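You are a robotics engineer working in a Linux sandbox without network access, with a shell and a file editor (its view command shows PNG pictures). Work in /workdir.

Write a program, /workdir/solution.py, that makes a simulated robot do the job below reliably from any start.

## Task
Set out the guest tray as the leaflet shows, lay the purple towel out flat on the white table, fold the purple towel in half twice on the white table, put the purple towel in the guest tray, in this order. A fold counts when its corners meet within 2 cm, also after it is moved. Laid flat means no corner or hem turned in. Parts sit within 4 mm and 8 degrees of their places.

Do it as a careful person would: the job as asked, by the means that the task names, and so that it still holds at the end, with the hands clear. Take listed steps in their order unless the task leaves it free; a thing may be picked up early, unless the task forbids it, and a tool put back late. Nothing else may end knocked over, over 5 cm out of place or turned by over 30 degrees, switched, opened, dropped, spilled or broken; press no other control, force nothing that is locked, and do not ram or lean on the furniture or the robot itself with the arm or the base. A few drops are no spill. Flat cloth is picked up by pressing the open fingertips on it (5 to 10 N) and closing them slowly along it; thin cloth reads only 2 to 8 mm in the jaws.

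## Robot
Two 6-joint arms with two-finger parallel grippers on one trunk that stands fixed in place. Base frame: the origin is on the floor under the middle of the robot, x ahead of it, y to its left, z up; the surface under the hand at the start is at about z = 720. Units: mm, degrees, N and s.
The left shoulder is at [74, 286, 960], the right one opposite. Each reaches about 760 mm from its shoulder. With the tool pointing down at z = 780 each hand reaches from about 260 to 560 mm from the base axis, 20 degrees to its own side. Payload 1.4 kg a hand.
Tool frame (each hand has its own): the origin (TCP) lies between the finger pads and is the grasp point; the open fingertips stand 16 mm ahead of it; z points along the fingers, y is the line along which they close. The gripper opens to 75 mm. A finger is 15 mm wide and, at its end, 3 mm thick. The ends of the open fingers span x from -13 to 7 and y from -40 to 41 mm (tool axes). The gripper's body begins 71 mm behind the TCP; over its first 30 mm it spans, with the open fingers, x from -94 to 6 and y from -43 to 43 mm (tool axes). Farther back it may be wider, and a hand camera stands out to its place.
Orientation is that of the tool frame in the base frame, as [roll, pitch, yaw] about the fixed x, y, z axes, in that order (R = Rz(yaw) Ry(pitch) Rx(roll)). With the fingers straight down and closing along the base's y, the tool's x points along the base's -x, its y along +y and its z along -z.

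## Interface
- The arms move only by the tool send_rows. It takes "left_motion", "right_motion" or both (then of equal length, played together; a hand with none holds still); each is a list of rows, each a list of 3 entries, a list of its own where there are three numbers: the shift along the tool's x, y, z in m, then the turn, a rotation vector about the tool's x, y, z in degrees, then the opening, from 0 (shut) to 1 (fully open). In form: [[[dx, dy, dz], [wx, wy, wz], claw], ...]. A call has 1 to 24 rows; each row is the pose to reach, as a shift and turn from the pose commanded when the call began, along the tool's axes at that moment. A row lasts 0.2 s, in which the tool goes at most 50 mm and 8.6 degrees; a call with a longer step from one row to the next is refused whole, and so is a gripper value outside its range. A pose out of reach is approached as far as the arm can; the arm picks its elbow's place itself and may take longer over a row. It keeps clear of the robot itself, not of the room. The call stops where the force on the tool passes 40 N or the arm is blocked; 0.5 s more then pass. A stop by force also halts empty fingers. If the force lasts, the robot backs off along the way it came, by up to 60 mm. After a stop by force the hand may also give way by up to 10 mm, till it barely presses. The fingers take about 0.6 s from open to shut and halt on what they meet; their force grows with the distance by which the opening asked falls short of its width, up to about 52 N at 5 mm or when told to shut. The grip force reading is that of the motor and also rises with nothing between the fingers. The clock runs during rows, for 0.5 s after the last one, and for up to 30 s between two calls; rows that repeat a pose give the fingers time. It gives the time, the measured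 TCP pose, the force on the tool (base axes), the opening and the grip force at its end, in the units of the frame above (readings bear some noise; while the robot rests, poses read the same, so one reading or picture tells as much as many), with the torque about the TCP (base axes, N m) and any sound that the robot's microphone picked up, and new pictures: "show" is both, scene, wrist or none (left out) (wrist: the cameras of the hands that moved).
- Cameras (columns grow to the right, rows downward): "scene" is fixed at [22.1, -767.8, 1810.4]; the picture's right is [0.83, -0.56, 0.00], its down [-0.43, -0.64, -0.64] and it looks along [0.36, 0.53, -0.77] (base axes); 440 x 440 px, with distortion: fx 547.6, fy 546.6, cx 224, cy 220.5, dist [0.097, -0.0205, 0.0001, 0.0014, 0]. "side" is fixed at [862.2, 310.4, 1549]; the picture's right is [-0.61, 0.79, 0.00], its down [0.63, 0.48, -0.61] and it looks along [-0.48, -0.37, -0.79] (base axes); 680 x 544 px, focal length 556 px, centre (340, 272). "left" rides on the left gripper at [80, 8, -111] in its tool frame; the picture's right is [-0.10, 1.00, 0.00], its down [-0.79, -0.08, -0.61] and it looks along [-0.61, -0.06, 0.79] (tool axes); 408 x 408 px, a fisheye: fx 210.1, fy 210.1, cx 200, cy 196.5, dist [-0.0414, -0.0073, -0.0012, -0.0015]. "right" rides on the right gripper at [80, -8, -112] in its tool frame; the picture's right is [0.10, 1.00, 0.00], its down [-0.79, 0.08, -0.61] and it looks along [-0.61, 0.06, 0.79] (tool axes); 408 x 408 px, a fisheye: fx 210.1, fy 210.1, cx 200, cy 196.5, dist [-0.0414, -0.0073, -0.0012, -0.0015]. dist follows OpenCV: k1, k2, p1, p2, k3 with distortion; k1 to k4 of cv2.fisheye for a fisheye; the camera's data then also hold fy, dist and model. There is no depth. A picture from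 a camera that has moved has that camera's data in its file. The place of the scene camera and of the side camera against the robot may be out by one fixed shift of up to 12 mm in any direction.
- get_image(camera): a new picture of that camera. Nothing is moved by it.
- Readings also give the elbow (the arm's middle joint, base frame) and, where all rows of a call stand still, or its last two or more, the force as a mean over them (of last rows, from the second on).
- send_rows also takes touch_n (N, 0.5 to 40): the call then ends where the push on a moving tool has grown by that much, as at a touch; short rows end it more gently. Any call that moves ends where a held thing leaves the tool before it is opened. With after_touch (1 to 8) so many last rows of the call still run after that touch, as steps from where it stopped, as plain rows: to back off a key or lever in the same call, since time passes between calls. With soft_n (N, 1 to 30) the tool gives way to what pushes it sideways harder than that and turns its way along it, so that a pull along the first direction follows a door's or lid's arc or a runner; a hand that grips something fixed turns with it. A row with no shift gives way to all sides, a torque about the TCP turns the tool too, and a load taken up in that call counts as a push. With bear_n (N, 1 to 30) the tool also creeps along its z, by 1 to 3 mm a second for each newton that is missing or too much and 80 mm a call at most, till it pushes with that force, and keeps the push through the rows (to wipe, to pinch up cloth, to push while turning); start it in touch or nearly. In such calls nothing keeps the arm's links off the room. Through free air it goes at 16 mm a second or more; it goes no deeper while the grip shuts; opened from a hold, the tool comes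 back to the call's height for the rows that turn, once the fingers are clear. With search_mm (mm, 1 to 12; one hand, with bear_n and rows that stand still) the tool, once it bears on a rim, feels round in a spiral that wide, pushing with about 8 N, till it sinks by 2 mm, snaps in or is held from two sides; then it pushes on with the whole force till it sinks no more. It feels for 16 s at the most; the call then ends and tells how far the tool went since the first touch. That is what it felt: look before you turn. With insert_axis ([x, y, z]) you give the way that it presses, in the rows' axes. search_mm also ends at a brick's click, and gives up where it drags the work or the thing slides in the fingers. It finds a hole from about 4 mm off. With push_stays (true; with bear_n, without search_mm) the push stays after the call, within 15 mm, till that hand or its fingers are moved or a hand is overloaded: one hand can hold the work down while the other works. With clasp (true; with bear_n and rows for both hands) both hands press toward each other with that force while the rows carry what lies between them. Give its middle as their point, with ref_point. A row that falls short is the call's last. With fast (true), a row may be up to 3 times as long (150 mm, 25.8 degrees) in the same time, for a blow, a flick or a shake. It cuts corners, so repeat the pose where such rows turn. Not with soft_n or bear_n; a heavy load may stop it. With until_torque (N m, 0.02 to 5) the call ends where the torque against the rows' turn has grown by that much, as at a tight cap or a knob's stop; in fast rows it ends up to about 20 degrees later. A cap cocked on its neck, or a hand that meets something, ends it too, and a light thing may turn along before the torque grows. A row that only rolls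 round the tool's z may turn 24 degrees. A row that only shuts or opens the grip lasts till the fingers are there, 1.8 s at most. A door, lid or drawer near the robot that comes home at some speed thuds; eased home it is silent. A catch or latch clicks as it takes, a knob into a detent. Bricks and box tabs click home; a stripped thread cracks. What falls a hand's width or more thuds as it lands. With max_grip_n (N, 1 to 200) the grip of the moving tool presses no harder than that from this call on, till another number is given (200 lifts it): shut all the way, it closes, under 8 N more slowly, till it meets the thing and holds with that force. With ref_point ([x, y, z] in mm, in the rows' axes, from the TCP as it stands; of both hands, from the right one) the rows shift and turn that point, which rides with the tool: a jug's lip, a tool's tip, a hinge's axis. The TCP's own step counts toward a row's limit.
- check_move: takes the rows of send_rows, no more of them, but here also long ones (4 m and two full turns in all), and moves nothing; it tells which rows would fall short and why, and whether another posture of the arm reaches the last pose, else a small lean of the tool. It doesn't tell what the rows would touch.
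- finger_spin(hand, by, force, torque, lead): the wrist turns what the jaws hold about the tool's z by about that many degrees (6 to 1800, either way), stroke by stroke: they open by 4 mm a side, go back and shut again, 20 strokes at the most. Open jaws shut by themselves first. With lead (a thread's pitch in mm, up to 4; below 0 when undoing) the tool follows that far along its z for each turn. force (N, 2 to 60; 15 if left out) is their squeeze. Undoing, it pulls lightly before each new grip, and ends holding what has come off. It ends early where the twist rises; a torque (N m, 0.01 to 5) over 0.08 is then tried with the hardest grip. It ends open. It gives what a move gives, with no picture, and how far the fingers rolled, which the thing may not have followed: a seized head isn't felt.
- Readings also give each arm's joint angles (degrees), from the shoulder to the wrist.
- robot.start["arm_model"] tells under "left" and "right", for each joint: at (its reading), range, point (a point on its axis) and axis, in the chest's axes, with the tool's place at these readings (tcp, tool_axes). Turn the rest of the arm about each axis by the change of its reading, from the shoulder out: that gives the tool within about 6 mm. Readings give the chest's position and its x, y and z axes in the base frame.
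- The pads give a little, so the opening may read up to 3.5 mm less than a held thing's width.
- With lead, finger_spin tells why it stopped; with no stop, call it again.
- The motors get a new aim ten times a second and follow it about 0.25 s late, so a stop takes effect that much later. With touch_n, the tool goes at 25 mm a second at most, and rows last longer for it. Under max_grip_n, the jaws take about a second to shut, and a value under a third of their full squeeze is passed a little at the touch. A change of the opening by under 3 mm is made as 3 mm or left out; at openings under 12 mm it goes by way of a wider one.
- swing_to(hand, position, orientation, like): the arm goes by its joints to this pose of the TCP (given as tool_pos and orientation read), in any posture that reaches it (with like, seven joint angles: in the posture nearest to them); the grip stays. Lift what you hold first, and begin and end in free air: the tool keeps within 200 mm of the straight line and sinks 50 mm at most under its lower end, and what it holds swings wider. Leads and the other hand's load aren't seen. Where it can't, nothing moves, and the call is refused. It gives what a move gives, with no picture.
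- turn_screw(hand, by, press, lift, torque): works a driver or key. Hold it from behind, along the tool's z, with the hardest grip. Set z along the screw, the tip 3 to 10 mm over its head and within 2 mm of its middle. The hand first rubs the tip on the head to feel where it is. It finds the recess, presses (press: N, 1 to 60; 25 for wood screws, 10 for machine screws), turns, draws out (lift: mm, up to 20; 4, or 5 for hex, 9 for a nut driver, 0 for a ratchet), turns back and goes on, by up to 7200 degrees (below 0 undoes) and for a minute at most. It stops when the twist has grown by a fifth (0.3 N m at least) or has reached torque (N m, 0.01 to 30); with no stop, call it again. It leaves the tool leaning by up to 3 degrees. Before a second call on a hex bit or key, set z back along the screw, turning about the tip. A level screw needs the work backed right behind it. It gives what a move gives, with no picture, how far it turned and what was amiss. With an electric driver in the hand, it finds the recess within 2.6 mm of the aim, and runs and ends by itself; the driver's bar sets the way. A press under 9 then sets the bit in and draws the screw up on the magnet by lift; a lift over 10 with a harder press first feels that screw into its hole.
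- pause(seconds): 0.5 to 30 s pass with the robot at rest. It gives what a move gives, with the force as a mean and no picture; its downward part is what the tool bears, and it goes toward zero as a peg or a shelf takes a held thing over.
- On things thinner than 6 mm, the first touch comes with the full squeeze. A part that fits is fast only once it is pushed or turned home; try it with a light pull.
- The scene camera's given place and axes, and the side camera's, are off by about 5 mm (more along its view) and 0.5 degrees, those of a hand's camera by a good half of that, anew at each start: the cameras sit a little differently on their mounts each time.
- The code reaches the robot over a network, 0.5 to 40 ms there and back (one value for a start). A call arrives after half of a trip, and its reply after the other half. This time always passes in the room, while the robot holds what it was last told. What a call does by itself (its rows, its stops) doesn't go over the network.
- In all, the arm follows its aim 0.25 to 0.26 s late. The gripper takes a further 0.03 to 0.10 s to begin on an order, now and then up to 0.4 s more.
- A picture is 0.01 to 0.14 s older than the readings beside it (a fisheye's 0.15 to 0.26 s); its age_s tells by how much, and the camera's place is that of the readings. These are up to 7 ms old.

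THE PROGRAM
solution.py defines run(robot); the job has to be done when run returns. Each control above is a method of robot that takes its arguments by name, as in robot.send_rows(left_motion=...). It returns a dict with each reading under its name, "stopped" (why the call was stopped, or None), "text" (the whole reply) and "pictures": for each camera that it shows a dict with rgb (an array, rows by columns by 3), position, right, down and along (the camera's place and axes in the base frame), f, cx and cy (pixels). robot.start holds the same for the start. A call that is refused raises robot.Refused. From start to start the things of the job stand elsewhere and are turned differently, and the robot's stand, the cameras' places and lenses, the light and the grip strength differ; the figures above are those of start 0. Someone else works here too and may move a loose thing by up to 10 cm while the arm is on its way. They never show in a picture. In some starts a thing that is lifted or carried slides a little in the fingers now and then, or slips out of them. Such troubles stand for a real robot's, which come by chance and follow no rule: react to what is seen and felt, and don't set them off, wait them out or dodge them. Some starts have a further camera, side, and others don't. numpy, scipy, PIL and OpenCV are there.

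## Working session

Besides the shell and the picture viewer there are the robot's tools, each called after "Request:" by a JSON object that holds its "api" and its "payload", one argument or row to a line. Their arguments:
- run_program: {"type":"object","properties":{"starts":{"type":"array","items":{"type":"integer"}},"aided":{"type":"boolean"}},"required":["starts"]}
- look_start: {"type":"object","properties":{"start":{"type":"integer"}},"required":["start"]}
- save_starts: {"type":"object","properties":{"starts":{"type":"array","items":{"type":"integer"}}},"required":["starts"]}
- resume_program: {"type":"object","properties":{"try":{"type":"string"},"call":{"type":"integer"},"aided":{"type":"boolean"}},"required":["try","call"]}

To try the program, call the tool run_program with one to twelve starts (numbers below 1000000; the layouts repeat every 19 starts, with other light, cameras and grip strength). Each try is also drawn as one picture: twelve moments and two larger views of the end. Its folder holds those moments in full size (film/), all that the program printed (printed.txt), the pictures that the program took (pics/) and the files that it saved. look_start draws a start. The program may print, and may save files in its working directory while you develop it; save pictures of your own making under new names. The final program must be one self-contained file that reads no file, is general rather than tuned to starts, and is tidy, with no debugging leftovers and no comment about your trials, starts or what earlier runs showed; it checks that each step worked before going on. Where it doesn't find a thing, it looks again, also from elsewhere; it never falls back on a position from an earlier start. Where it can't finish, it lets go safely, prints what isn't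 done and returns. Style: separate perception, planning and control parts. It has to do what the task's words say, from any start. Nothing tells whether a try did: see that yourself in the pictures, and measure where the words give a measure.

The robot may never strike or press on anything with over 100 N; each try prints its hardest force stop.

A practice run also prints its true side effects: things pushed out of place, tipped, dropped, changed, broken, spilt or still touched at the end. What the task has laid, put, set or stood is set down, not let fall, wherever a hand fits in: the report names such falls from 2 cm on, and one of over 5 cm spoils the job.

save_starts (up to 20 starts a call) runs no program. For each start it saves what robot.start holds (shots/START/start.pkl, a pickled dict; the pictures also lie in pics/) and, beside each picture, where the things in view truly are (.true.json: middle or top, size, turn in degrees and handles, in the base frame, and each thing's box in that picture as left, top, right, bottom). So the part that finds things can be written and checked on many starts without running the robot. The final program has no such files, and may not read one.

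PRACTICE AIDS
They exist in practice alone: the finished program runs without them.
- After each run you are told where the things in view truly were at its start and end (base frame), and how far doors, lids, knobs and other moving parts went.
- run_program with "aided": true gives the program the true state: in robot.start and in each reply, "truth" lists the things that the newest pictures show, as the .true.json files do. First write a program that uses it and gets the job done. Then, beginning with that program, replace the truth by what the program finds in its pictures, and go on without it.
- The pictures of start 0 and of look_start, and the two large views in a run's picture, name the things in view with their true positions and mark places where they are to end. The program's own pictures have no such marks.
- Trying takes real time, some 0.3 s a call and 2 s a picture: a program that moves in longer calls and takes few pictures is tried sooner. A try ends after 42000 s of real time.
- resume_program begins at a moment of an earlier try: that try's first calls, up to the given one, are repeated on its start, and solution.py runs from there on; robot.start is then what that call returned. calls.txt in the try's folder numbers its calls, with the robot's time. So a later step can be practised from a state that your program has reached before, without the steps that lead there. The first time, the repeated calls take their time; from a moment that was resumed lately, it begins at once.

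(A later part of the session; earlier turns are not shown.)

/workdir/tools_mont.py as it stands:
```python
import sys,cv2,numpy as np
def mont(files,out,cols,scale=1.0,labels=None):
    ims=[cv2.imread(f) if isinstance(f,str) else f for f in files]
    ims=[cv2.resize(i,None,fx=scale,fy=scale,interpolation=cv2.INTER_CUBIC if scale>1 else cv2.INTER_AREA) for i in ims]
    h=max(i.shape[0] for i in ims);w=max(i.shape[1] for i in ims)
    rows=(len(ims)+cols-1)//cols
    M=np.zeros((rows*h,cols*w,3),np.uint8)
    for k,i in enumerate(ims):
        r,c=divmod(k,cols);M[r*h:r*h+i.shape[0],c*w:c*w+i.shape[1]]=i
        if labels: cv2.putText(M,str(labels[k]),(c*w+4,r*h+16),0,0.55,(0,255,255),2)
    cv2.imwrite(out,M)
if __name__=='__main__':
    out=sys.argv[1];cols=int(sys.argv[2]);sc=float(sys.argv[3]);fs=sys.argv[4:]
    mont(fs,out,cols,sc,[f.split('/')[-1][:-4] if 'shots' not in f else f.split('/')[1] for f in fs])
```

View /workdir/tmp/scene_a.png

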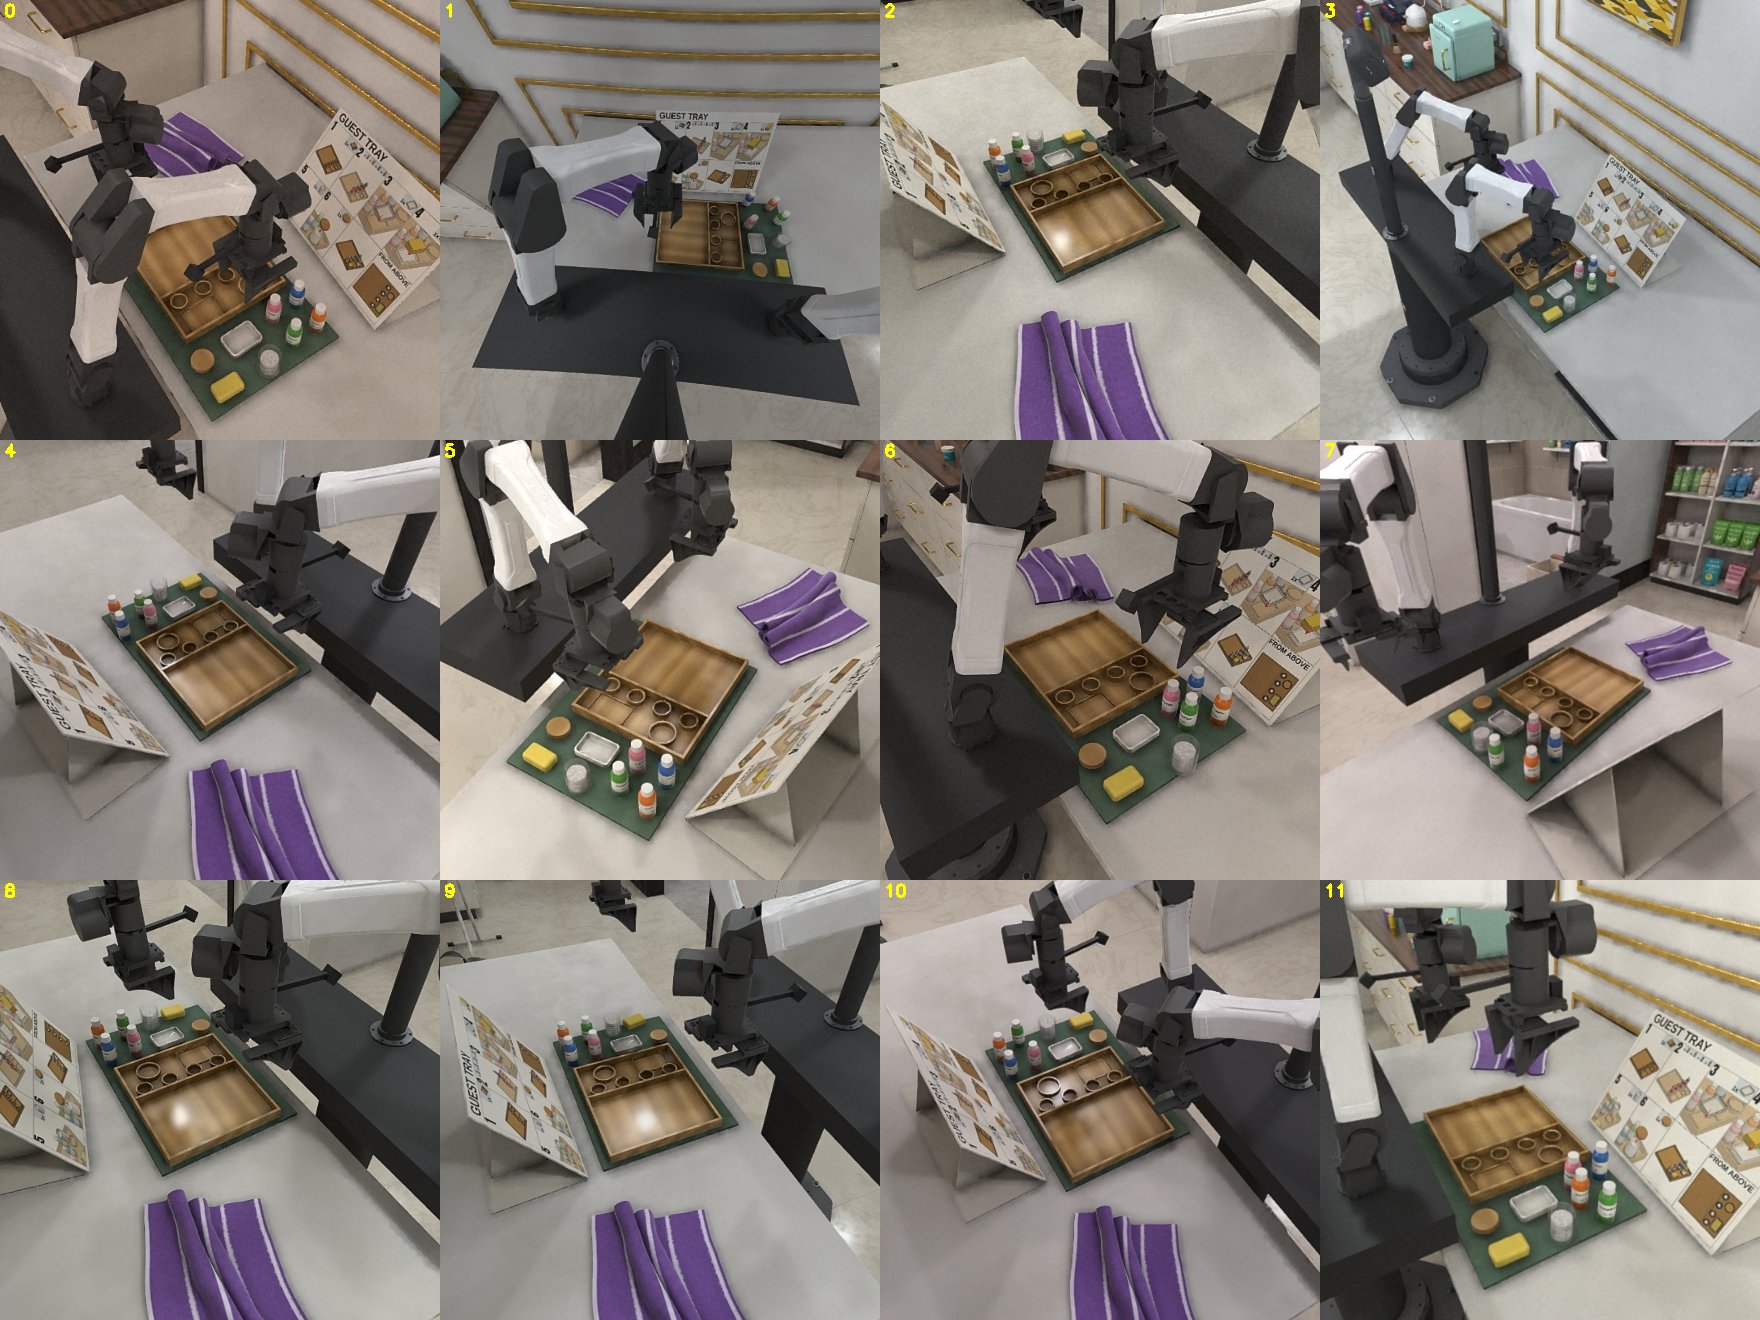

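View /workdir/tmp/side_a.png

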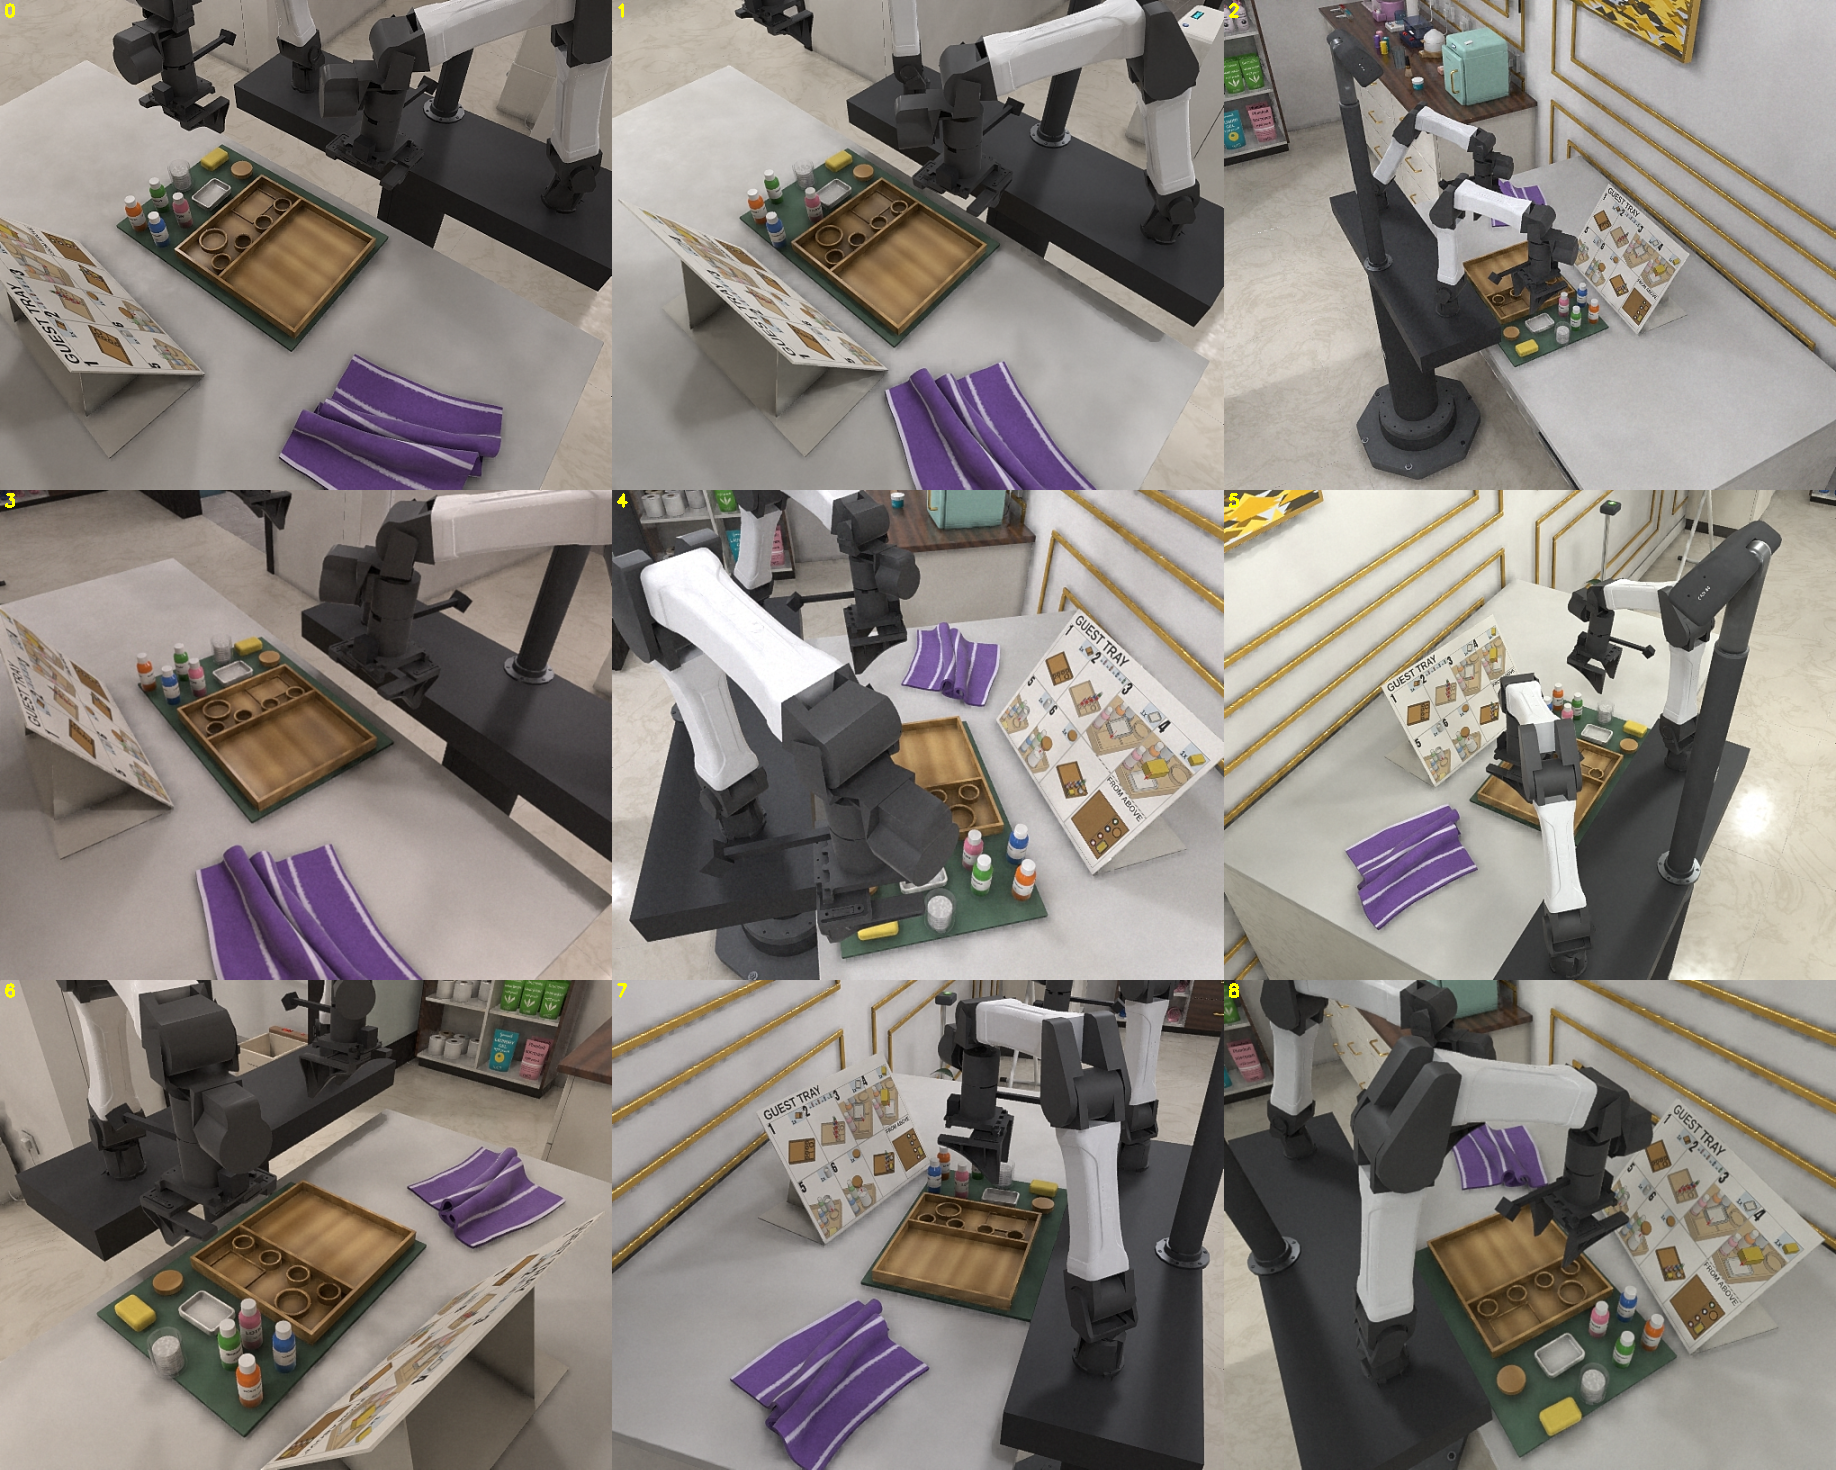

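```bash
cd /workdir; cat > t1.py <<'E'
import json,glob,pickle,collections
D=collections.defaultdict(dict)
for i in range(19):
    for f in glob.glob(f'shots/{i}/pics/*.true.json'):
        for t in json.load(open(f))['things']:
            D[t['name']][i]=t
for n,d in D.items():
    print(n)
    for i in sorted(d):
        t=d[i]
        if 'corners' in t: print('  ',i,t['centre'],[[int(x) for x in c] for c in t['own_corners']],t['top_z'],t['lies_open'])
        elif n in('bamboo guest tray','green work board','white table','guest tray leaflet','guest tray'): print('  ',i,t.get('centre',t.get('top')),t['size'],t['yaw'])
import numpy as np
for n,d in D.items():
    if n in('bamboo guest tray','green work board','white table','guest tray leaflet','guest tray','purple towel'): continue
    print(n,[ (int(d[i]['centre'][0]-D['green work board'][i]['centre'][0]),int(d[i]['centre'][1]-D['green work board'][i]['centre'][1]),int(d[i]['yaw'])) for i in sorted(d)], set(tuple(d[i]['size']) for i in d))
for i in range(19):
    s=pickle.load(open(f'shots/{i}/start.pkl','rb'))
    print(i,s['left_tool_pos'],s['right_tool_pos'],s['chest position'],s['pictures']['right']['f'],s['pictures']['right']['rgb'].shape,s['pictures']['right'].get('model'))
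E
python3 t1.py
```

```text
small shampoo bottle
small conditioner bottle
small body wash bottle
small lotion bottle
china soap dish
guest soap
cotton pad jar
wooden jar lid
purple towel
   0 [584.0, 277.0, 733.0] [[713, 147, 727], [669, 414, 723], [427, 391, 725], [495, 143, 723]] 763.0 0.53
   1 [547.0, 276.0, 733.0] [[581, 96, 727], [695, 342, 723], [482, 459, 725], [399, 215, 723]] 763.0 0.54
   2 [569.0, 234.0, 733.0] [[618, 57, 727], [711, 312, 723], [489, 411, 725], [426, 160, 723]] 763.0 0.54
   3 [564.0, 101.0, 733.0] [[630, -70, 727], [698, 193, 723], [467, 269, 725], [429, 14, 723]] 763.0 0.54
   4 [539.0, 226.0, 733.0] [[567, 45, 727], [689, 288, 723], [479, 411, 725], [389, 170, 723]] 763.0 0.54
   5 [529.0, 171.0, 733.0] [[549, -11, 727], [681, 226, 723], [477, 358, 725], [376, 121, 723]] 763.0 0.54
   6 [524.0, 222.0, 733.0] [[579, 47, 727], [663, 305, 723], [438, 396, 725], [384, 144, 723]] 763.0 0.54
   7 [464.0, 329.0, 733.0] [[498, 149, 727], [612, 396, 723], [398, 512, 725], [316, 268, 723]] 763.0 0.54
   8 [510.0, 218.0, 733.0] [[566, 43, 727], [649, 301, 723], [423, 392, 725], [370, 139, 723]] 763.0 0.54
   9 [586.0, 359.0, 733.0] [[662, 192, 727], [714, 458, 723], [479, 522, 725], [456, 265, 723]] 763.0 0.54
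   10 [490.0, 188.0, 733.0] [[517, 7, 727], [640, 249, 723], [431, 374, 725], [340, 132, 723]] 763.0 0.54
   11 [565.0, 237.0, 733.0] [[585, 55, 727], [717, 292, 723], [513, 424, 725], [412, 187, 723]] 763.0 0.54
   12 [529.0, 217.0, 733.0] [[585, 42, 727], [668, 300, 723], [442, 391, 725], [389, 138, 723]] 763.0 0.54
   13 [470.0, 229.0, 733.0] [[501, 48, 727], [619, 293, 723], [407, 413, 725], [321, 170, 723]] 763.0 0.54
   14 [519.0, 215.0, 733.0] [[580, 42, 727], [655, 303, 723], [426, 386, 725], [382, 131, 723]] 763.0 0.54
   15 [588.0, 177.0, 733.0] [[658, 8, 727], [719, 272, 723], [486, 343, 725], [455, 87, 723]] 763.0 0.54
   16 [537.0, 313.0, 733.0] [[638, 160, 727], [647, 431, 723], [405, 456, 725], [424, 199, 723]] 763.0 0.55
   17 [559.0, 180.0, 733.0] [[576, -3, 727], [712, 232, 723], [511, 368, 725], [406, 132, 723]] 763.0 0.54
   18 [481.0, 336.0, 733.0] [[573, 177, 727], [598, 447, 723], [358, 486, 725], [362, 228, 723]] 763.0 0.53
white table
   0 [615.0, -260.0, 720.0] [1480.0, 820.0] -90.0
   1 [565.0, -260.0, 720.0] [1480.0, 820.0] -90.0
   2 [565.0, -310.0, 720.0] [1480.0, 820.0] -90.0
   3 [565.0, -410.0, 720.0] [1480.0, 820.0] -90.0
   4 [565.0, -310.0, 720.0] [1480.0, 820.0] -90.0
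   5 [565.0, -360.0, 720.0] [1480.0, 820.0] -90.0
   6 [565.0, -310.0, 720.0] [1480.0, 820.0] -90.0
   7 [565.0, -210.0, 720.0] [1480.0, 820.0] -90.0
   8 [565.0, -310.0, 720.0] [1480.0, 820.0] -90.0
   10 [565.0, -360.0, 720.0] [1480.0, 820.0] -90.0
   11 [565.0, -310.0, 720.0] [1480.0, 820.0] -90.0
   12 [565.0, -310.0, 720.0] [1480.0, 820.0] -90.0
   13 [565.0, -310.0, 720.0] [1480.0, 820.0] -90.0
   14 [565.0, -310.0, 720.0] [1480.0, 820.0] -90.0
   15 [615.0, -360.0, 720.0] [1480.0, 820.0] -90.0
   16 [565.0, -210.0, 720.0] [1480.0, 820.0] -90.0
   17 [565.0, -360.0, 720.0] [1480.0, 820.0] -90.0
   18 [565.0, -210.0, 720.0] [1480.0, 820.0] -90.0
guest tray
   0 [405.0, -55.0, 734.0] [180.0, 256.0] -90.0
   1 [355.0, -55.0, 734.0] [180.0, 256.0] -90.0
   2 [355.0, -105.0, 734.0] [180.0, 256.0] -90.0
   3 [355.0, -205.0, 734.0] [180.0, 256.0] -90.0
   4 [355.0, -105.0, 734.0] [180.0, 256.0] -90.0
   5 [355.0, -155.0, 734.0] [180.0, 256.0] -90.0
   6 [355.0, -105.0, 734.0] [180.0, 256.0] -90.0
   7 [355.0, -5.0, 734.0] [180.0, 256.0] -90.0
   8 [355.0, -105.0, 734.0] [180.0, 256.0] -90.0
   9 [455.0, -5.0, 734.0] [180.0, 256.0] -90.0
   10 [355.0, -155.0, 734.0] [180.0, 256.0] -90.0
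   11 [355.0, -105.0, 734.0] [180.0, 256.0] -90.0
   12 [355.0, -105.0, 734.0] [180.0, 256.0] -90.0
   13 [355.0, -105.0, 734.0] [180.0, 256.0] -90.0
   14 [355.0, -105.0, 734.0] [180.0, 256.0] -90.0
   15 [405.0, -155.0, 734.0] [180.0, 256.0] -90.0
   16 [355.0, -5.0, 734.0] [180.0, 256.0] -90.0
   17 [355.0, -155.0, 734.0] [180.0, 256.0] -90.0
   18 [355.0, -5.0, 734.0] [180.0, 256.0] -90.0
green work board
   0 [395.0, -190.0, 724.0] [480.0, 330.0, 8.0] -90.0
   1 [345.0, -190.0, 724.0] [480.0, 330.0, 8.0] -90.0
   2 [345.0, -240.0, 724.0] [480.0, 330.0, 8.0] -90.0
   3 [345.0, -340.0, 724.0] [480.0, 330.0, 8.0] -90.0
   4 [345.0, -240.0, 724.0] [480.0, 330.0, 8.0] -90.0
   5 [345.0, -290.0, 724.0] [480.0, 330.0, 8.0] -90.0
   6 [345.0, -240.0, 724.0] [480.0, 330.0, 8.0] -90.0
   7 [345.0, -140.0, 724.0] [480.0, 330.0, 8.0] -90.0
   8 [345.0, -240.0, 724.0] [480.0, 330.0, 8.0] -90.0
   9 [445.0, -140.0, 724.0] [480.0, 330.0, 8.0] -90.0
   10 [345.0, -290.0, 724.0] [480.0, 330.0, 8.0] -90.0
   11 [345.0, -240.0, 724.0] [480.0, 330.0, 8.0] -90.0
   12 [345.0, -240.0, 724.0] [480.0, 330.0, 8.0] -90.0
   13 [345.0, -240.0, 724.0] [480.0, 330.0, 8.0] -90.0
   14 [345.0, -240.0, 724.0] [480.0, 330.0, 8.0] -90.0
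   15 [395.0, -290.0, 724.0] [480.0, 330.0, 8.0] -90.0
   16 [345.0, -140.0, 724.0] [480.0, 330.0, 8.0] -90.0
   17 [345.0, -290.0, 724.0] [480.0, 330.0, 8.0] -90.0
   18 [345.0, -140.0, 724.0] [480.0, 330.0, 8.0] -90.0
bamboo guest tray
   0 [405.0, -112.0, 741.0] [306.0, 268.0, 26.0] -90.0
   1 [355.0, -112.0, 741.0] [306.0, 268.0, 26.0] -90.0
   2 [355.0, -162.0, 741.0] [306.0, 268.0, 26.0] -90.0
   3 [355.0, -262.0, 741.0] [306.0, 268.0, 26.0] -90.0
   4 [355.0, -162.0, 741.0] [306.0, 268.0, 26.0] -90.0
   5 [355.0, -212.0, 741.0] [306.0, 268.0, 26.0] -90.0
   6 [355.0, -162.0, 741.0] [306.0, 268.0, 26.0] -90.0
   7 [355.0, -62.0, 741.0] [306.0, 268.0, 26.0] -90.0
   8 [355.0, -162.0, 741.0] [306.0, 268.0, 26.0] -90.0
   9 [455.0, -62.0, 741.0] [306.0, 268.0, 26.0] -90.0
   10 [355.0, -212.0, 741.0] [306.0, 268.0, 26.0] -90.0
   11 [355.0, -162.0, 741.0] [306.0, 268.0, 26.0] -90.0
   12 [355.0, -162.0, 741.0] [306.0, 268.0, 26.0] -90.0
   13 [355.0, -162.0, 741.0] [306.0, 268.0, 26.0] -90.0
   14 [355.0, -162.0, 741.0] [306.0, 268.0, 26.0] -90.0
   15 [405.0, -212.0, 741.0] [306.0, 268.0, 26.0] -90.0
   16 [355.0, -62.0, 741.0] [306.0, 268.0, 26.0] -90.0
   17 [355.0, -212.0, 741.0] [306.0, 268.0, 26.0] -90.0
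   18 [355.0, -62.0, 741.0] [306.0, 268.0, 26.0] -90.0
guest tray leaflet
   0 [755.0, -262.0, 853.0] [420.0, 193.0, 265.0] -97.0
   1 [648.0, -135.0, 853.0] [420.0, 193.0, 265.0] -89.0
   5 [673.0, -268.0, 853.0] [420.0, 193.0, 265.0] -99.0
   6 [678.0, -303.0, 853.0] [420.0, 193.0, 265.0] -97.0
   8 [675.0, -307.0, 853.0] [420.0, 193.0, 265.0] -103.0
   10 [639.0, -300.0, 853.0] [420.0, 193.0, 265.0] -88.0
   11 [652.0, -405.0, 853.0] [420.0, 193.0, 265.0] -95.0
   17 [698.0, -356.0, 853.0] [420.0, 193.0, 265.0] -74.0
   18 [646.0, -248.0, 853.0] [420.0, 193.0, 265.0] -88.0
small shampoo bottle [(70, -195, -83), (75, -219, 45), (70, -195, -83), (70, -195, -83), (71, -173, -79), (67, -182, -106), (74, -170, 89), (57, -225, -173), (70, -195, -83), (70, -195, -83), (76, -215, -33), (82, -221, 150), (62, -189, -24), (70, -195, -83), (70, -195, -83), (70, -195, -83), (70, -195, -83), (70, -195, -83), (83, -203, 45)] {(31.0, 31.0, 85.0)}
small conditioner bottle [(135, -125, -84), (150, -111, 177), (143, -116, -94), (127, -133, -117), (148, -129, -118), (135, -125, -84), (135, -125, -84), (135, -125, -84), (135, -125, -84), (135, -125, -84), (135, -125, -84), (135, -125, -84), (130, -111, 54), (135, -125, -84), (128, -162, 173), (141, -113, 105), (149, -142, -4), (135, -125, -84), (135, -125, -84)] {(31.0, 31.0, 85.0)}
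small body wash bottle [(135, -195, -97), (135, -195, -97), (135, -195, -97), (149, -208, 58), (135, -195, -97), (135, -195, -97), (135, -195, -97), (135, -195, -97), (135, -195, -97), (135, -195, -97), (135, -195, -97), (58, -170, -3), (135, -195, -97), (141, -208, 113), (127, -230, -104), (136, -215, 138), (135, -195, -97), (116, -178, 93), (146, -228, 47)] {(31.0, 31.0, 85.0)}
small lotion bottle [(70, -125, -97), (51, -109, -4), (70, -125, -97), (70, -125, -97), (70, -125, -97), (70, -125, -97), (70, -125, -97), (70, -125, -97), (70, -125, -97), (70, -125, -97), (70, -125, -97), (70, -125, -97), (70, -125, -97), (70, -125, -97), (70, -125, -97), (53, -144, -6), (70, -125, -97), (70, -125, -97), (70, -125, -97)] {(31.0, 31.0, 85.0)}
china soap dish [(-20, -133, -88), (-20, -133, -88), (-20, -133, -88), (-20, -133, -88), (-20, -133, -88), (-20, -133, -88), (-20, -133, -88), (-20, -133, -88), (-20, -133, -88), (-20, -133, -88), (-20, -133, -88), (-20, -133, -88), (-20, -133, -88), (-20, -133, -88), (-20, -133, -88), (-20, -133, -88), (-20, -133, -88), (-20, -133, -88), (-20, -133, -88)] {(55.0, 79.0, 16.0)}
guest soap [(-105, -205, -92), (-105, -205, -92), (-105, -205, -92), (-105, -205, -92), (-105, -205, -92), (-105, -205, -92), (-105, -205, -92), (-105, -205, -92), (-79, -224, 86), (-78, -226, 102), (-105, -205, -92), (-105, -205, -92), (-105, -205, -92), (-105, -205, -92), (-87, -202, 81), (-105, -205, -92), (-105, -205, -92), (-83, -216, 169), (-73, -214, -6)] {(38.0, 62.0, 23.0)}
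cotton pad jar [(-8, -213, -90), (-8, -213, -90), (9, -220, -68), (-37, -208, 90), (-8, -213, -90), (-8, -213, -90), (7, -229, -22), (-8, -213, -90), (-8, -213, -90), (-8, -213, -90), (-8, -213, -90), (-8, -213, -90), (-8, -213, -90), (-8, -213, -90), (-8, -213, -90), (-8, -213, -90), (-8, -213, -90), (-8, -213, -90), (-8, -213, -90)] {(48.0, 48.0, 56.0)}
wooden jar lid [(-117, -130, -88), (-117, -130, -88), (-117, -130, -88), (-117, -130, -88), (-117, -130, -88), (-117, -130, -88), (-117, -130, -88), (-117, -130, -88), (-117, -130, -88), (-117, -130, -88), (-117, -130, -88), (-117, -130, -88), (-117, -130, -88), (-117, -130, -88), (-117, -130, -88), (-117, -130, -88), (-117, -130, -88), (-117, -130, -88), (-117, -130, -88)] {(49.0, 49.0, 18.0)}
0 [271.9, 33.4, 946.5] [362.6, -308.6, 945.9] [0.3, -0.0, 960.0] 210.1 (408, 408, 3) fisheye
1 [273.5, 20.0, 947.7] [214.5, -513.7, 1014.0] [0.0, 0.1, 959.8] 210.1 (408, 408, 3) fisheye
2 [274.5, -5.1, 947.3] [190.1, -523.4, 1019.1] [-0.1, -0.1, 960.0] 210.1 (408, 408, 3) fisheye
3 [272.5, -27.2, 947.3] [158.1, -540.8, 1027.1] [0.2, -0.0, 959.9] 210.1 (408, 408, 3) fisheye
4 [274.0, -8.0, 947.2] [191.1, -523.9, 977.6] [-0.1, -0.0, 960.0] 210.1 (408, 408, 3) fisheye
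5 [274.2, -5.0, 947.4] [302.6, -400.4, 946.0] [-0.1, -0.1, 960.0] 210.1 (408, 408, 3) fisheye
6 [273.7, 7.9, 979.7] [350.2, -390.6, 946.3] [0.2, 0.1, 960.0] 210.1 (408, 408, 3) fisheye
7 [270.7, 42.7, 997.2] [238.1, -496.0, 1005.9] [-0.0, -0.0, 960.0] 210.1 (408, 408, 3) fisheye
8 [273.3, 15.2, 970.0] [350.0, -296.0, 946.4] [0.1, -0.0, 960.0] 210.1 (408, 408, 3) fisheye
9 [313.7, 110.1, 946.1] [298.4, -559.4, 948.0] [-0.1, -0.1, 959.8] 210.1 (408, 408, 3) fisheye
10 [268.7, -23.5, 948.0] [313.9, -383.0, 945.9] [0.1, 0.0, 959.9] 210.1 (408, 408, 3) fisheye
11 [269.7, 32.9, 946.9] [309.2, -321.7, 1029.1] [0.0, 0.0, 959.9] 210.1 (408, 408, 3) fisheye
12 [272.1, -9.5, 979.6] [190.6, -523.0, 975.6] [-0.1, -0.0, 959.9] 210.1 (408, 408, 3) fisheye
13 [274.0, -9.4, 947.4] [191.0, -523.4, 985.3] [-0.1, -0.1, 960.0] 210.1 (408, 408, 3) fisheye
14 [273.4, 18.0, 947.2] [189.0, -524.5, 987.2] [0.0, 0.0, 959.9] 210.1 (408, 408, 3) fisheye
15 [273.3, 15.4, 946.7] [212.0, -618.1, 946.0] [0.1, -0.0, 959.9] 210.1 (408, 408, 3) fisheye
16 [260.7, 77.7, 983.6] [236.7, -494.8, 989.6] [-0.0, -0.0, 959.9] 210.1 (408, 408, 3) fisheye
17 [273.6, 8.3, 947.1] [315.6, -317.7, 1028.4] [-0.2, -0.1, 959.9] 210.1 (408, 408, 3) fisheye
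18 [270.8, 61.5, 989.6] [335.9, -248.4, 1013.0] [0.0, -0.1, 960.0] 210.1 (408, 408, 3) fisheye
```

```bash
cd /workdir; python3 tools_mont.py tmp/side_b.png 3 0.9 $(for i in 9 10 11 12 13 14 15 16 17 ; do echo shots/$i/pics/000_side.png; done); python3 tools_mont.py tmp/r.png 5 0.9 $(for i in 0 1 2 3 4 5 6 7 8 9; do echo shots/$i/pics/000_right.png shots/$i/pics/000_left.png; done)
```

```text
(no output)
```

View /workdir/tmp/side_b.png

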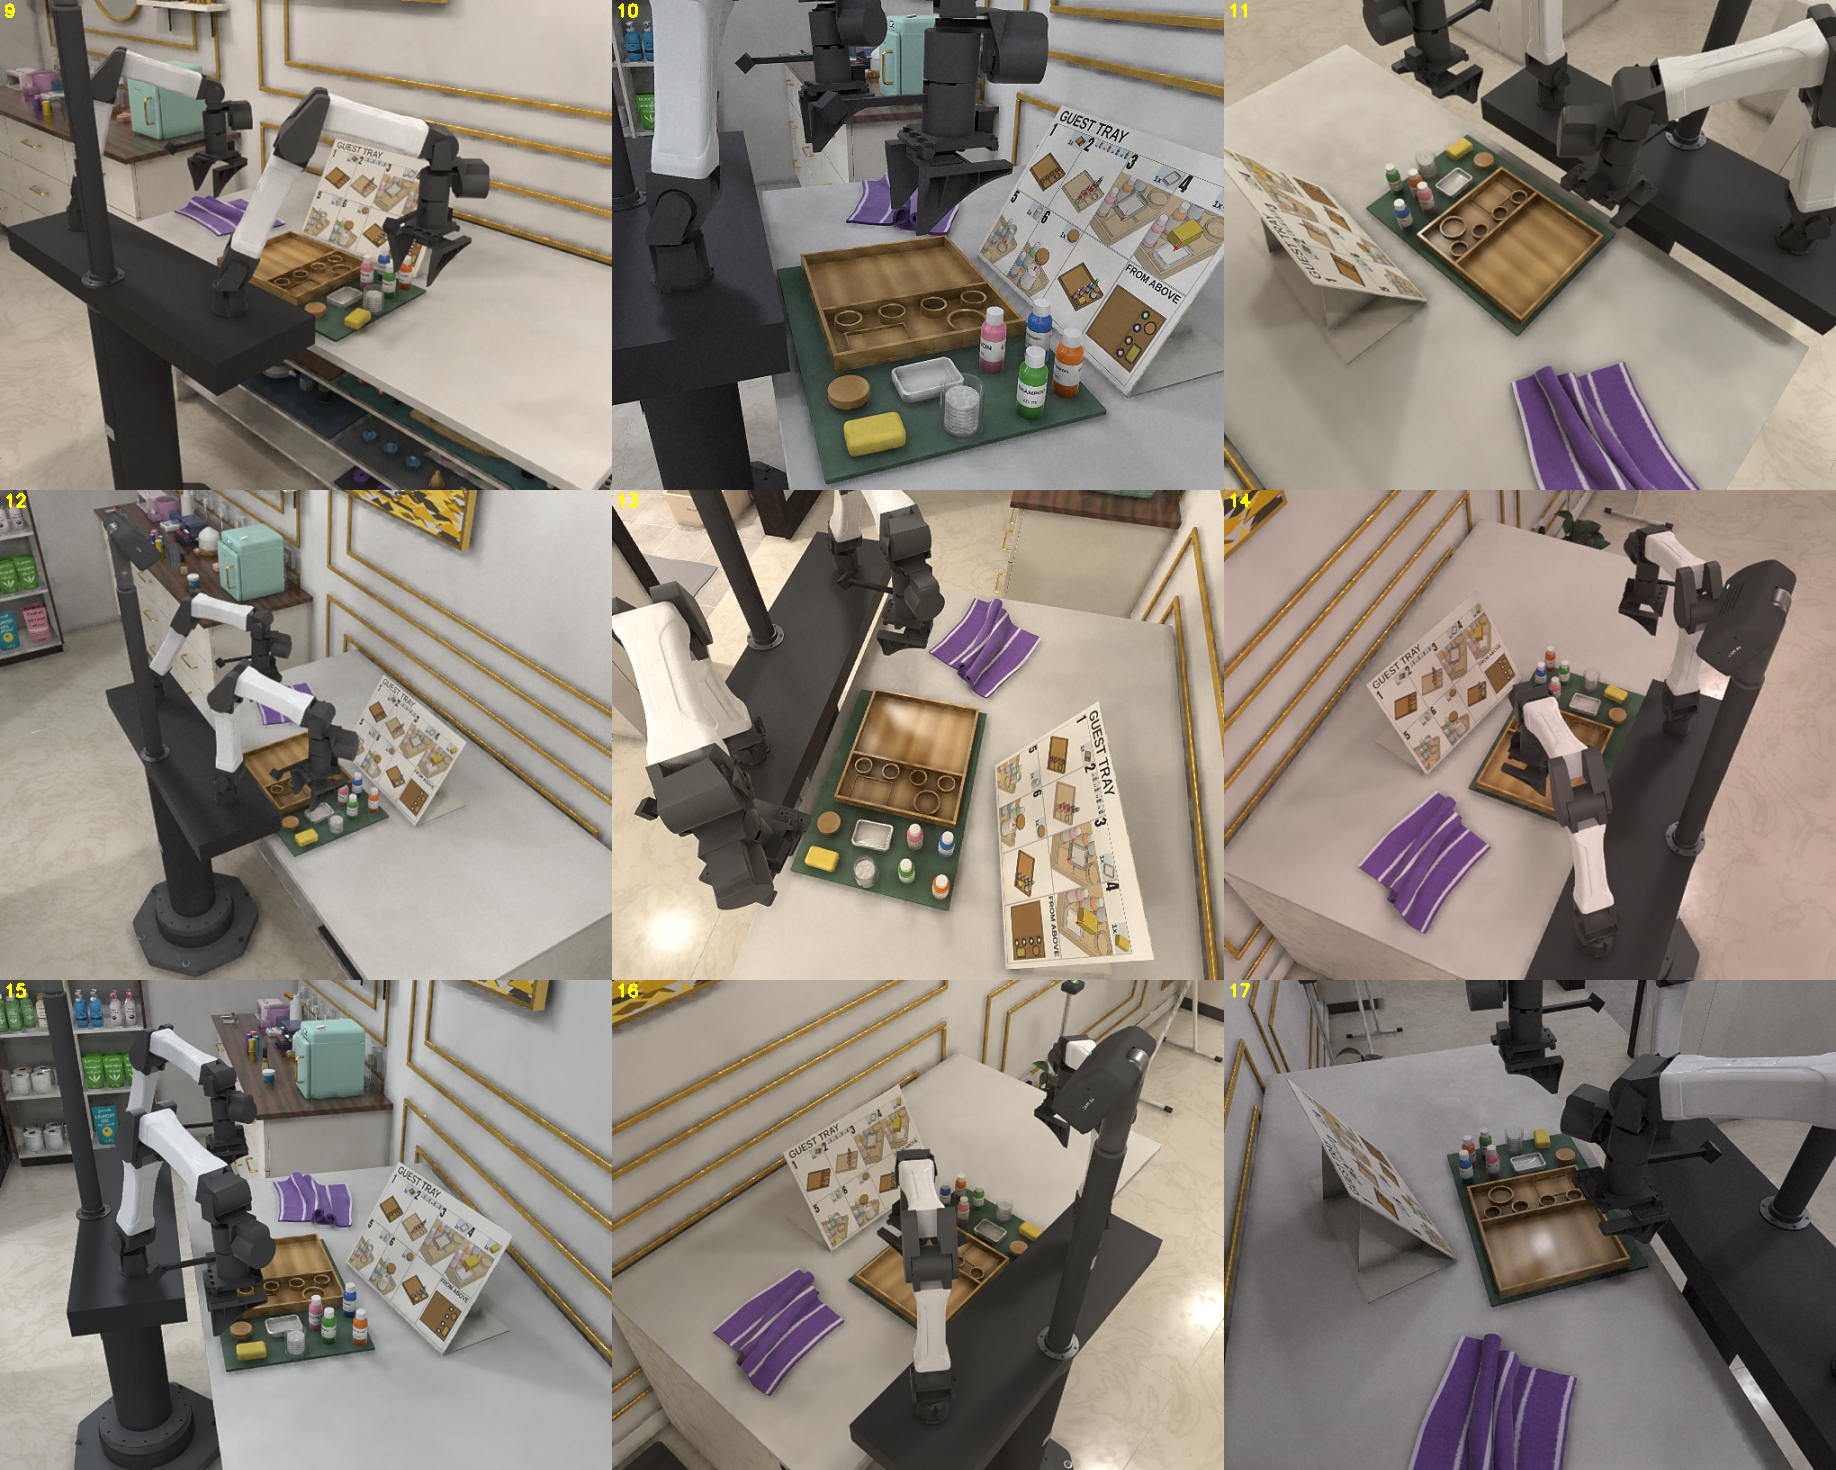

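View /workdir/tmp/r.png

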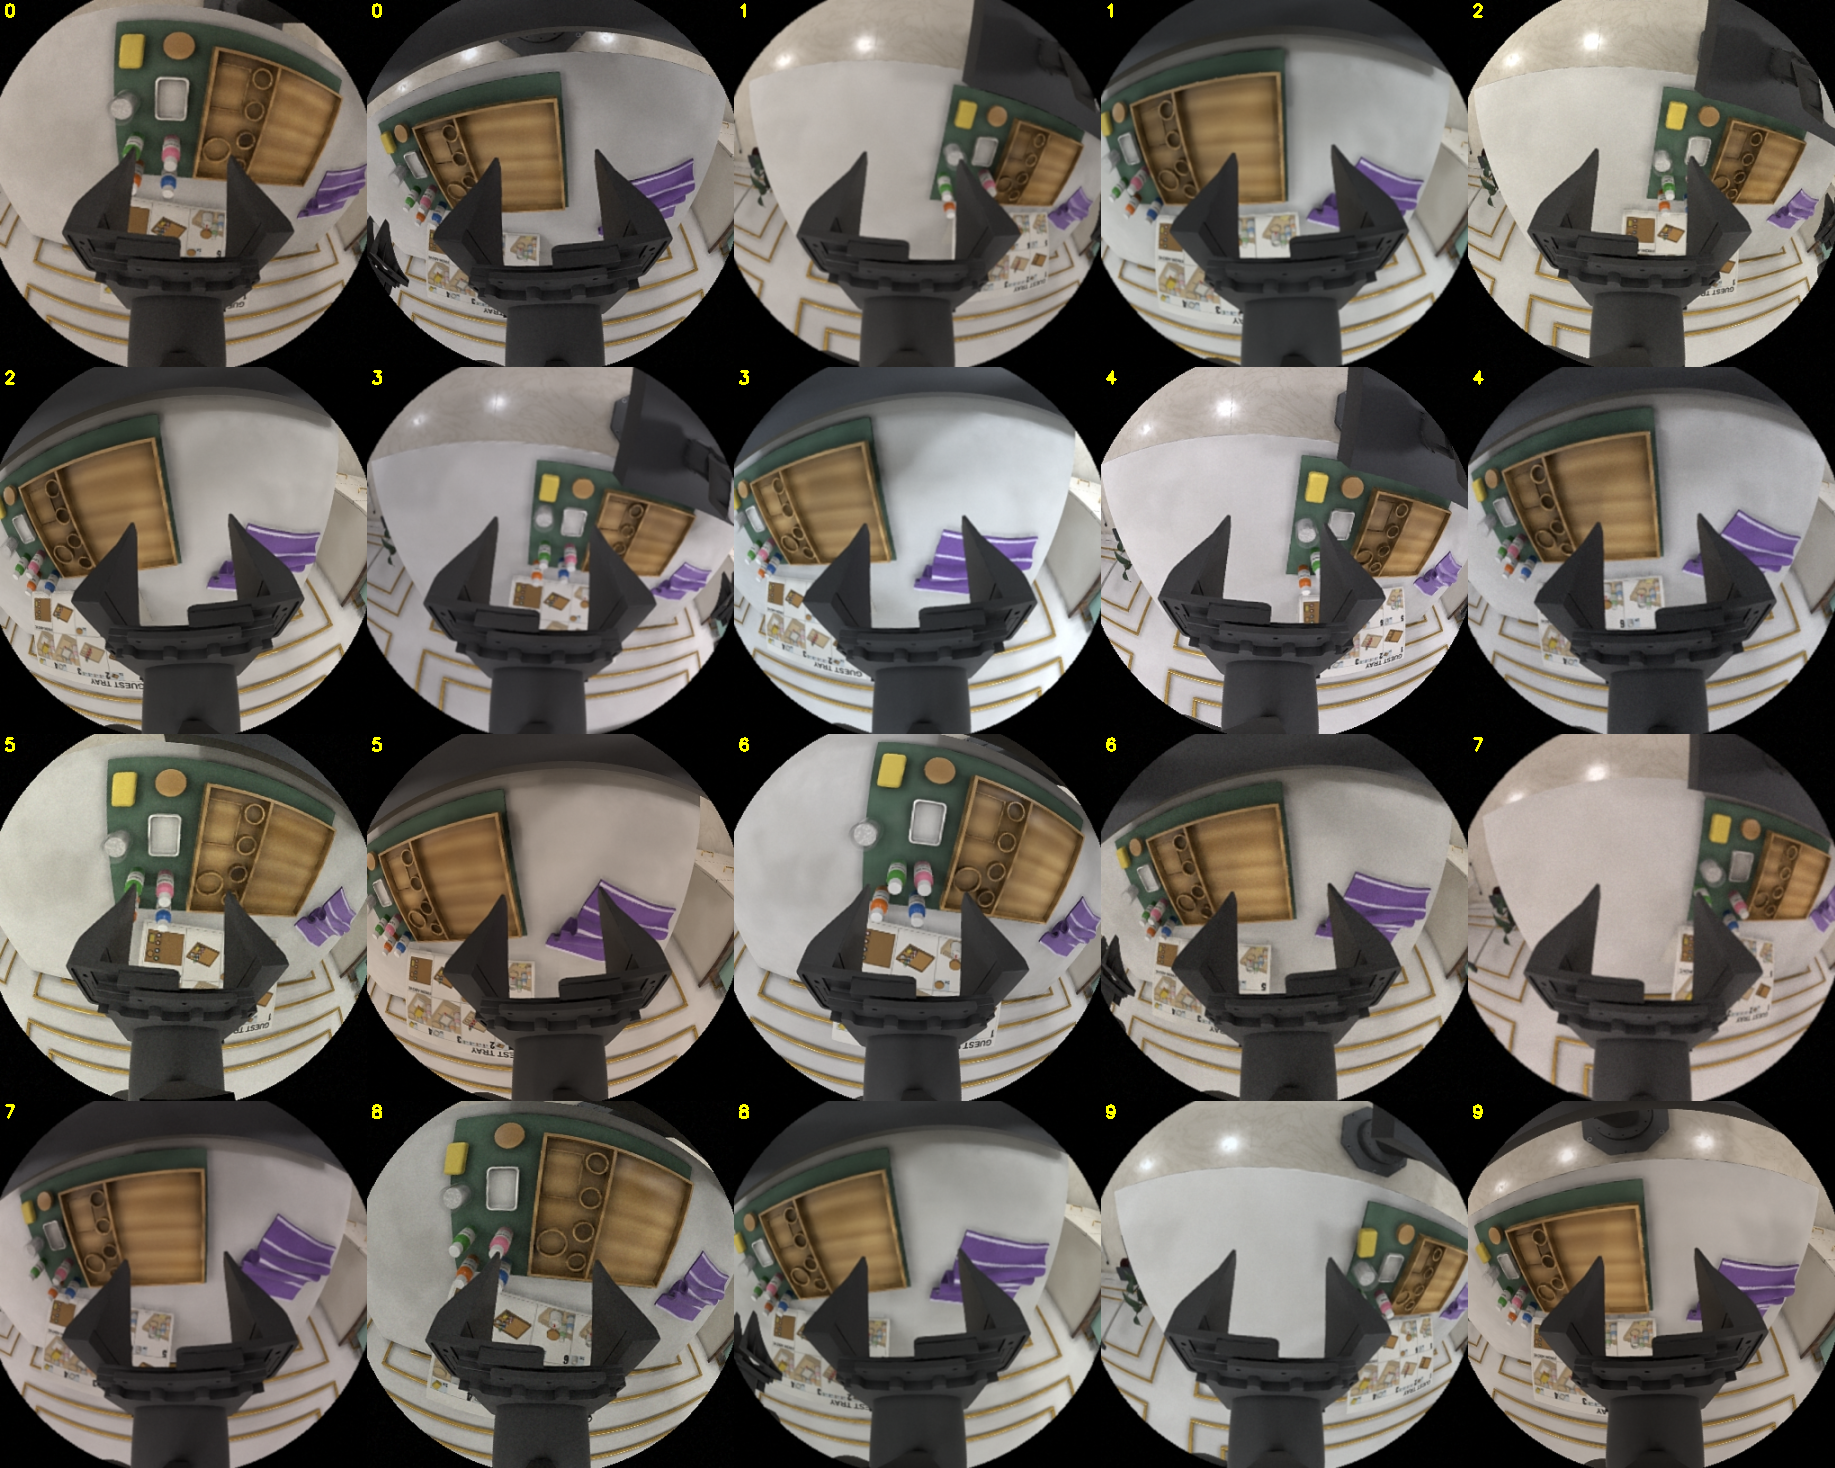

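```bash
cd /workdir; mkdir -p exp; cat > exp/base0.py <<'E'
import numpy as np, cv2, pickle, time
from scipy.spatial.transform import Rotation as Rot
np.set_printoptions(precision=1,suppress=True,linewidth=160)
def rpy(o): return Rot.from_euler('xyz',o,degrees=True).as_matrix()
def rv(v): return Rot.from_rotvec(v,degrees=True).as_matrix()
def lg(R): return Rot.from_matrix(R).as_rotvec(degrees=True)
DOWN=np.diag([-1.,1,-1])
def ori(yaw=0,tilt=0,roll=0): return rv([0,0,yaw])@rv([roll,0,0])@rv([0,-tilt,0])@DOWN
class Bot:
    def __init__(s,robot):
        s.r=robot;s.last=robot.start;s.log=[]
        s.grip={h:s.last[h+'_gripper_width']/75 if s.last[h+'_gripper_width']<74 else 1.0 for h in('left','right')}
    def pose(s,h): return np.array(s.last[h+'_tool_pos']),rpy(s.last[h+'_orientation'])
    def keep(s,res,tag=''):
        s.last=res;s.log.append((tag,res));return res
    def rows(s,h,p,R,step=30,astep=7,grip=None,hold=0):
        p0,R0=s.pose(h)
        d=R0.T@(np.array(p)-p0);w=lg(R0.T@R)
        n=int(max(1,np.ceil(np.linalg.norm(d)/step),np.ceil(np.linalg.norm(w)/astep)))
        if grip is not None: s.grip[h]=grip
        rows=[[list(d*k/n/1000),list(w*k/n),s.grip[h]] for k in range(1,n+1)]
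        return rows+[rows[-1]]*hold
    def go(s,h,p,R,step=30,astep=7,grip=None,hold=0,tag='',**kw):
        rows=s.rows(h,p,R,step,astep,grip,hold)
        while len(rows)>24:
            s.keep(s.r.send_rows(**{h+'_motion':rows[:24]}));rows=s.rows(h,p,R,step,astep,grip,hold)
        res=s.keep(s.r.send_rows(**{h+'_motion':rows},**kw),tag)
        p1,R1=s.pose(h)
        print(tag,h,'t',res['clock'],'aim',np.array(p,float),'err',p1-p,'rot',lg(R1@R.T),'F',res[h+'_force'],'w',res[h+'_gripper_width'],'stop',res['stopped'],'q',res[h+'_joint angles'])
        return res
    def save(s): pickle.dump(s.log,open('log.pkl','wb'))
E
cat > exp/e1.py <<'E'
def run(robot):
    b=Bot(robot);b.keep(robot.start,'start')
    import os;print(os.getcwd(),os.listdir('.'),os.path.exists('/workdir/exp'),[a for a in dir(robot) if not a.startswith('_')])
    try:
        r=b.go('left',[300,250,950],ori(0),show='wrist');print(r['text']);print(r.keys())
        b.go('right',[450,-250,1050],ori(0,40))
        b.go('right',[640,-250,1060],ori(0,65),show='wrist')
        b.go('right',[670,-330,1030],ori(0,65),show='wrist')
        b.go('right',[670,-160,1030],ori(0,65),show='wrist')
        b.go('right',[450,-250,1000],ori(0,20))
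        b.go('right',[480,-200,860],ori(0,10),show='wrist')
        b.go('right',[400,-200,830],ori(0,0),show='wrist')
        b.go('right',[480,-120,900],ori(0,20),show='wrist')
        b.go('right',[420,-350,880],ori(0,10),show='wrist')
        b.go('right',[330,-350,830],ori(0,0),show='wrist')
        print(b.last.get('truth'))
        r=robot.check_move(right_motion=[[[0,0,0.05],[0,0,0],1],[[-0.5,0,0],[0,0,0],1]]);print(r)
        r=robot.get_image(camera='right');print({k:v for k,v in r.items() if k!='pictures'})
    finally: b.save()
E
cat exp/base0.py exp/e1.py > solution.py
```

```text
(no output)
```

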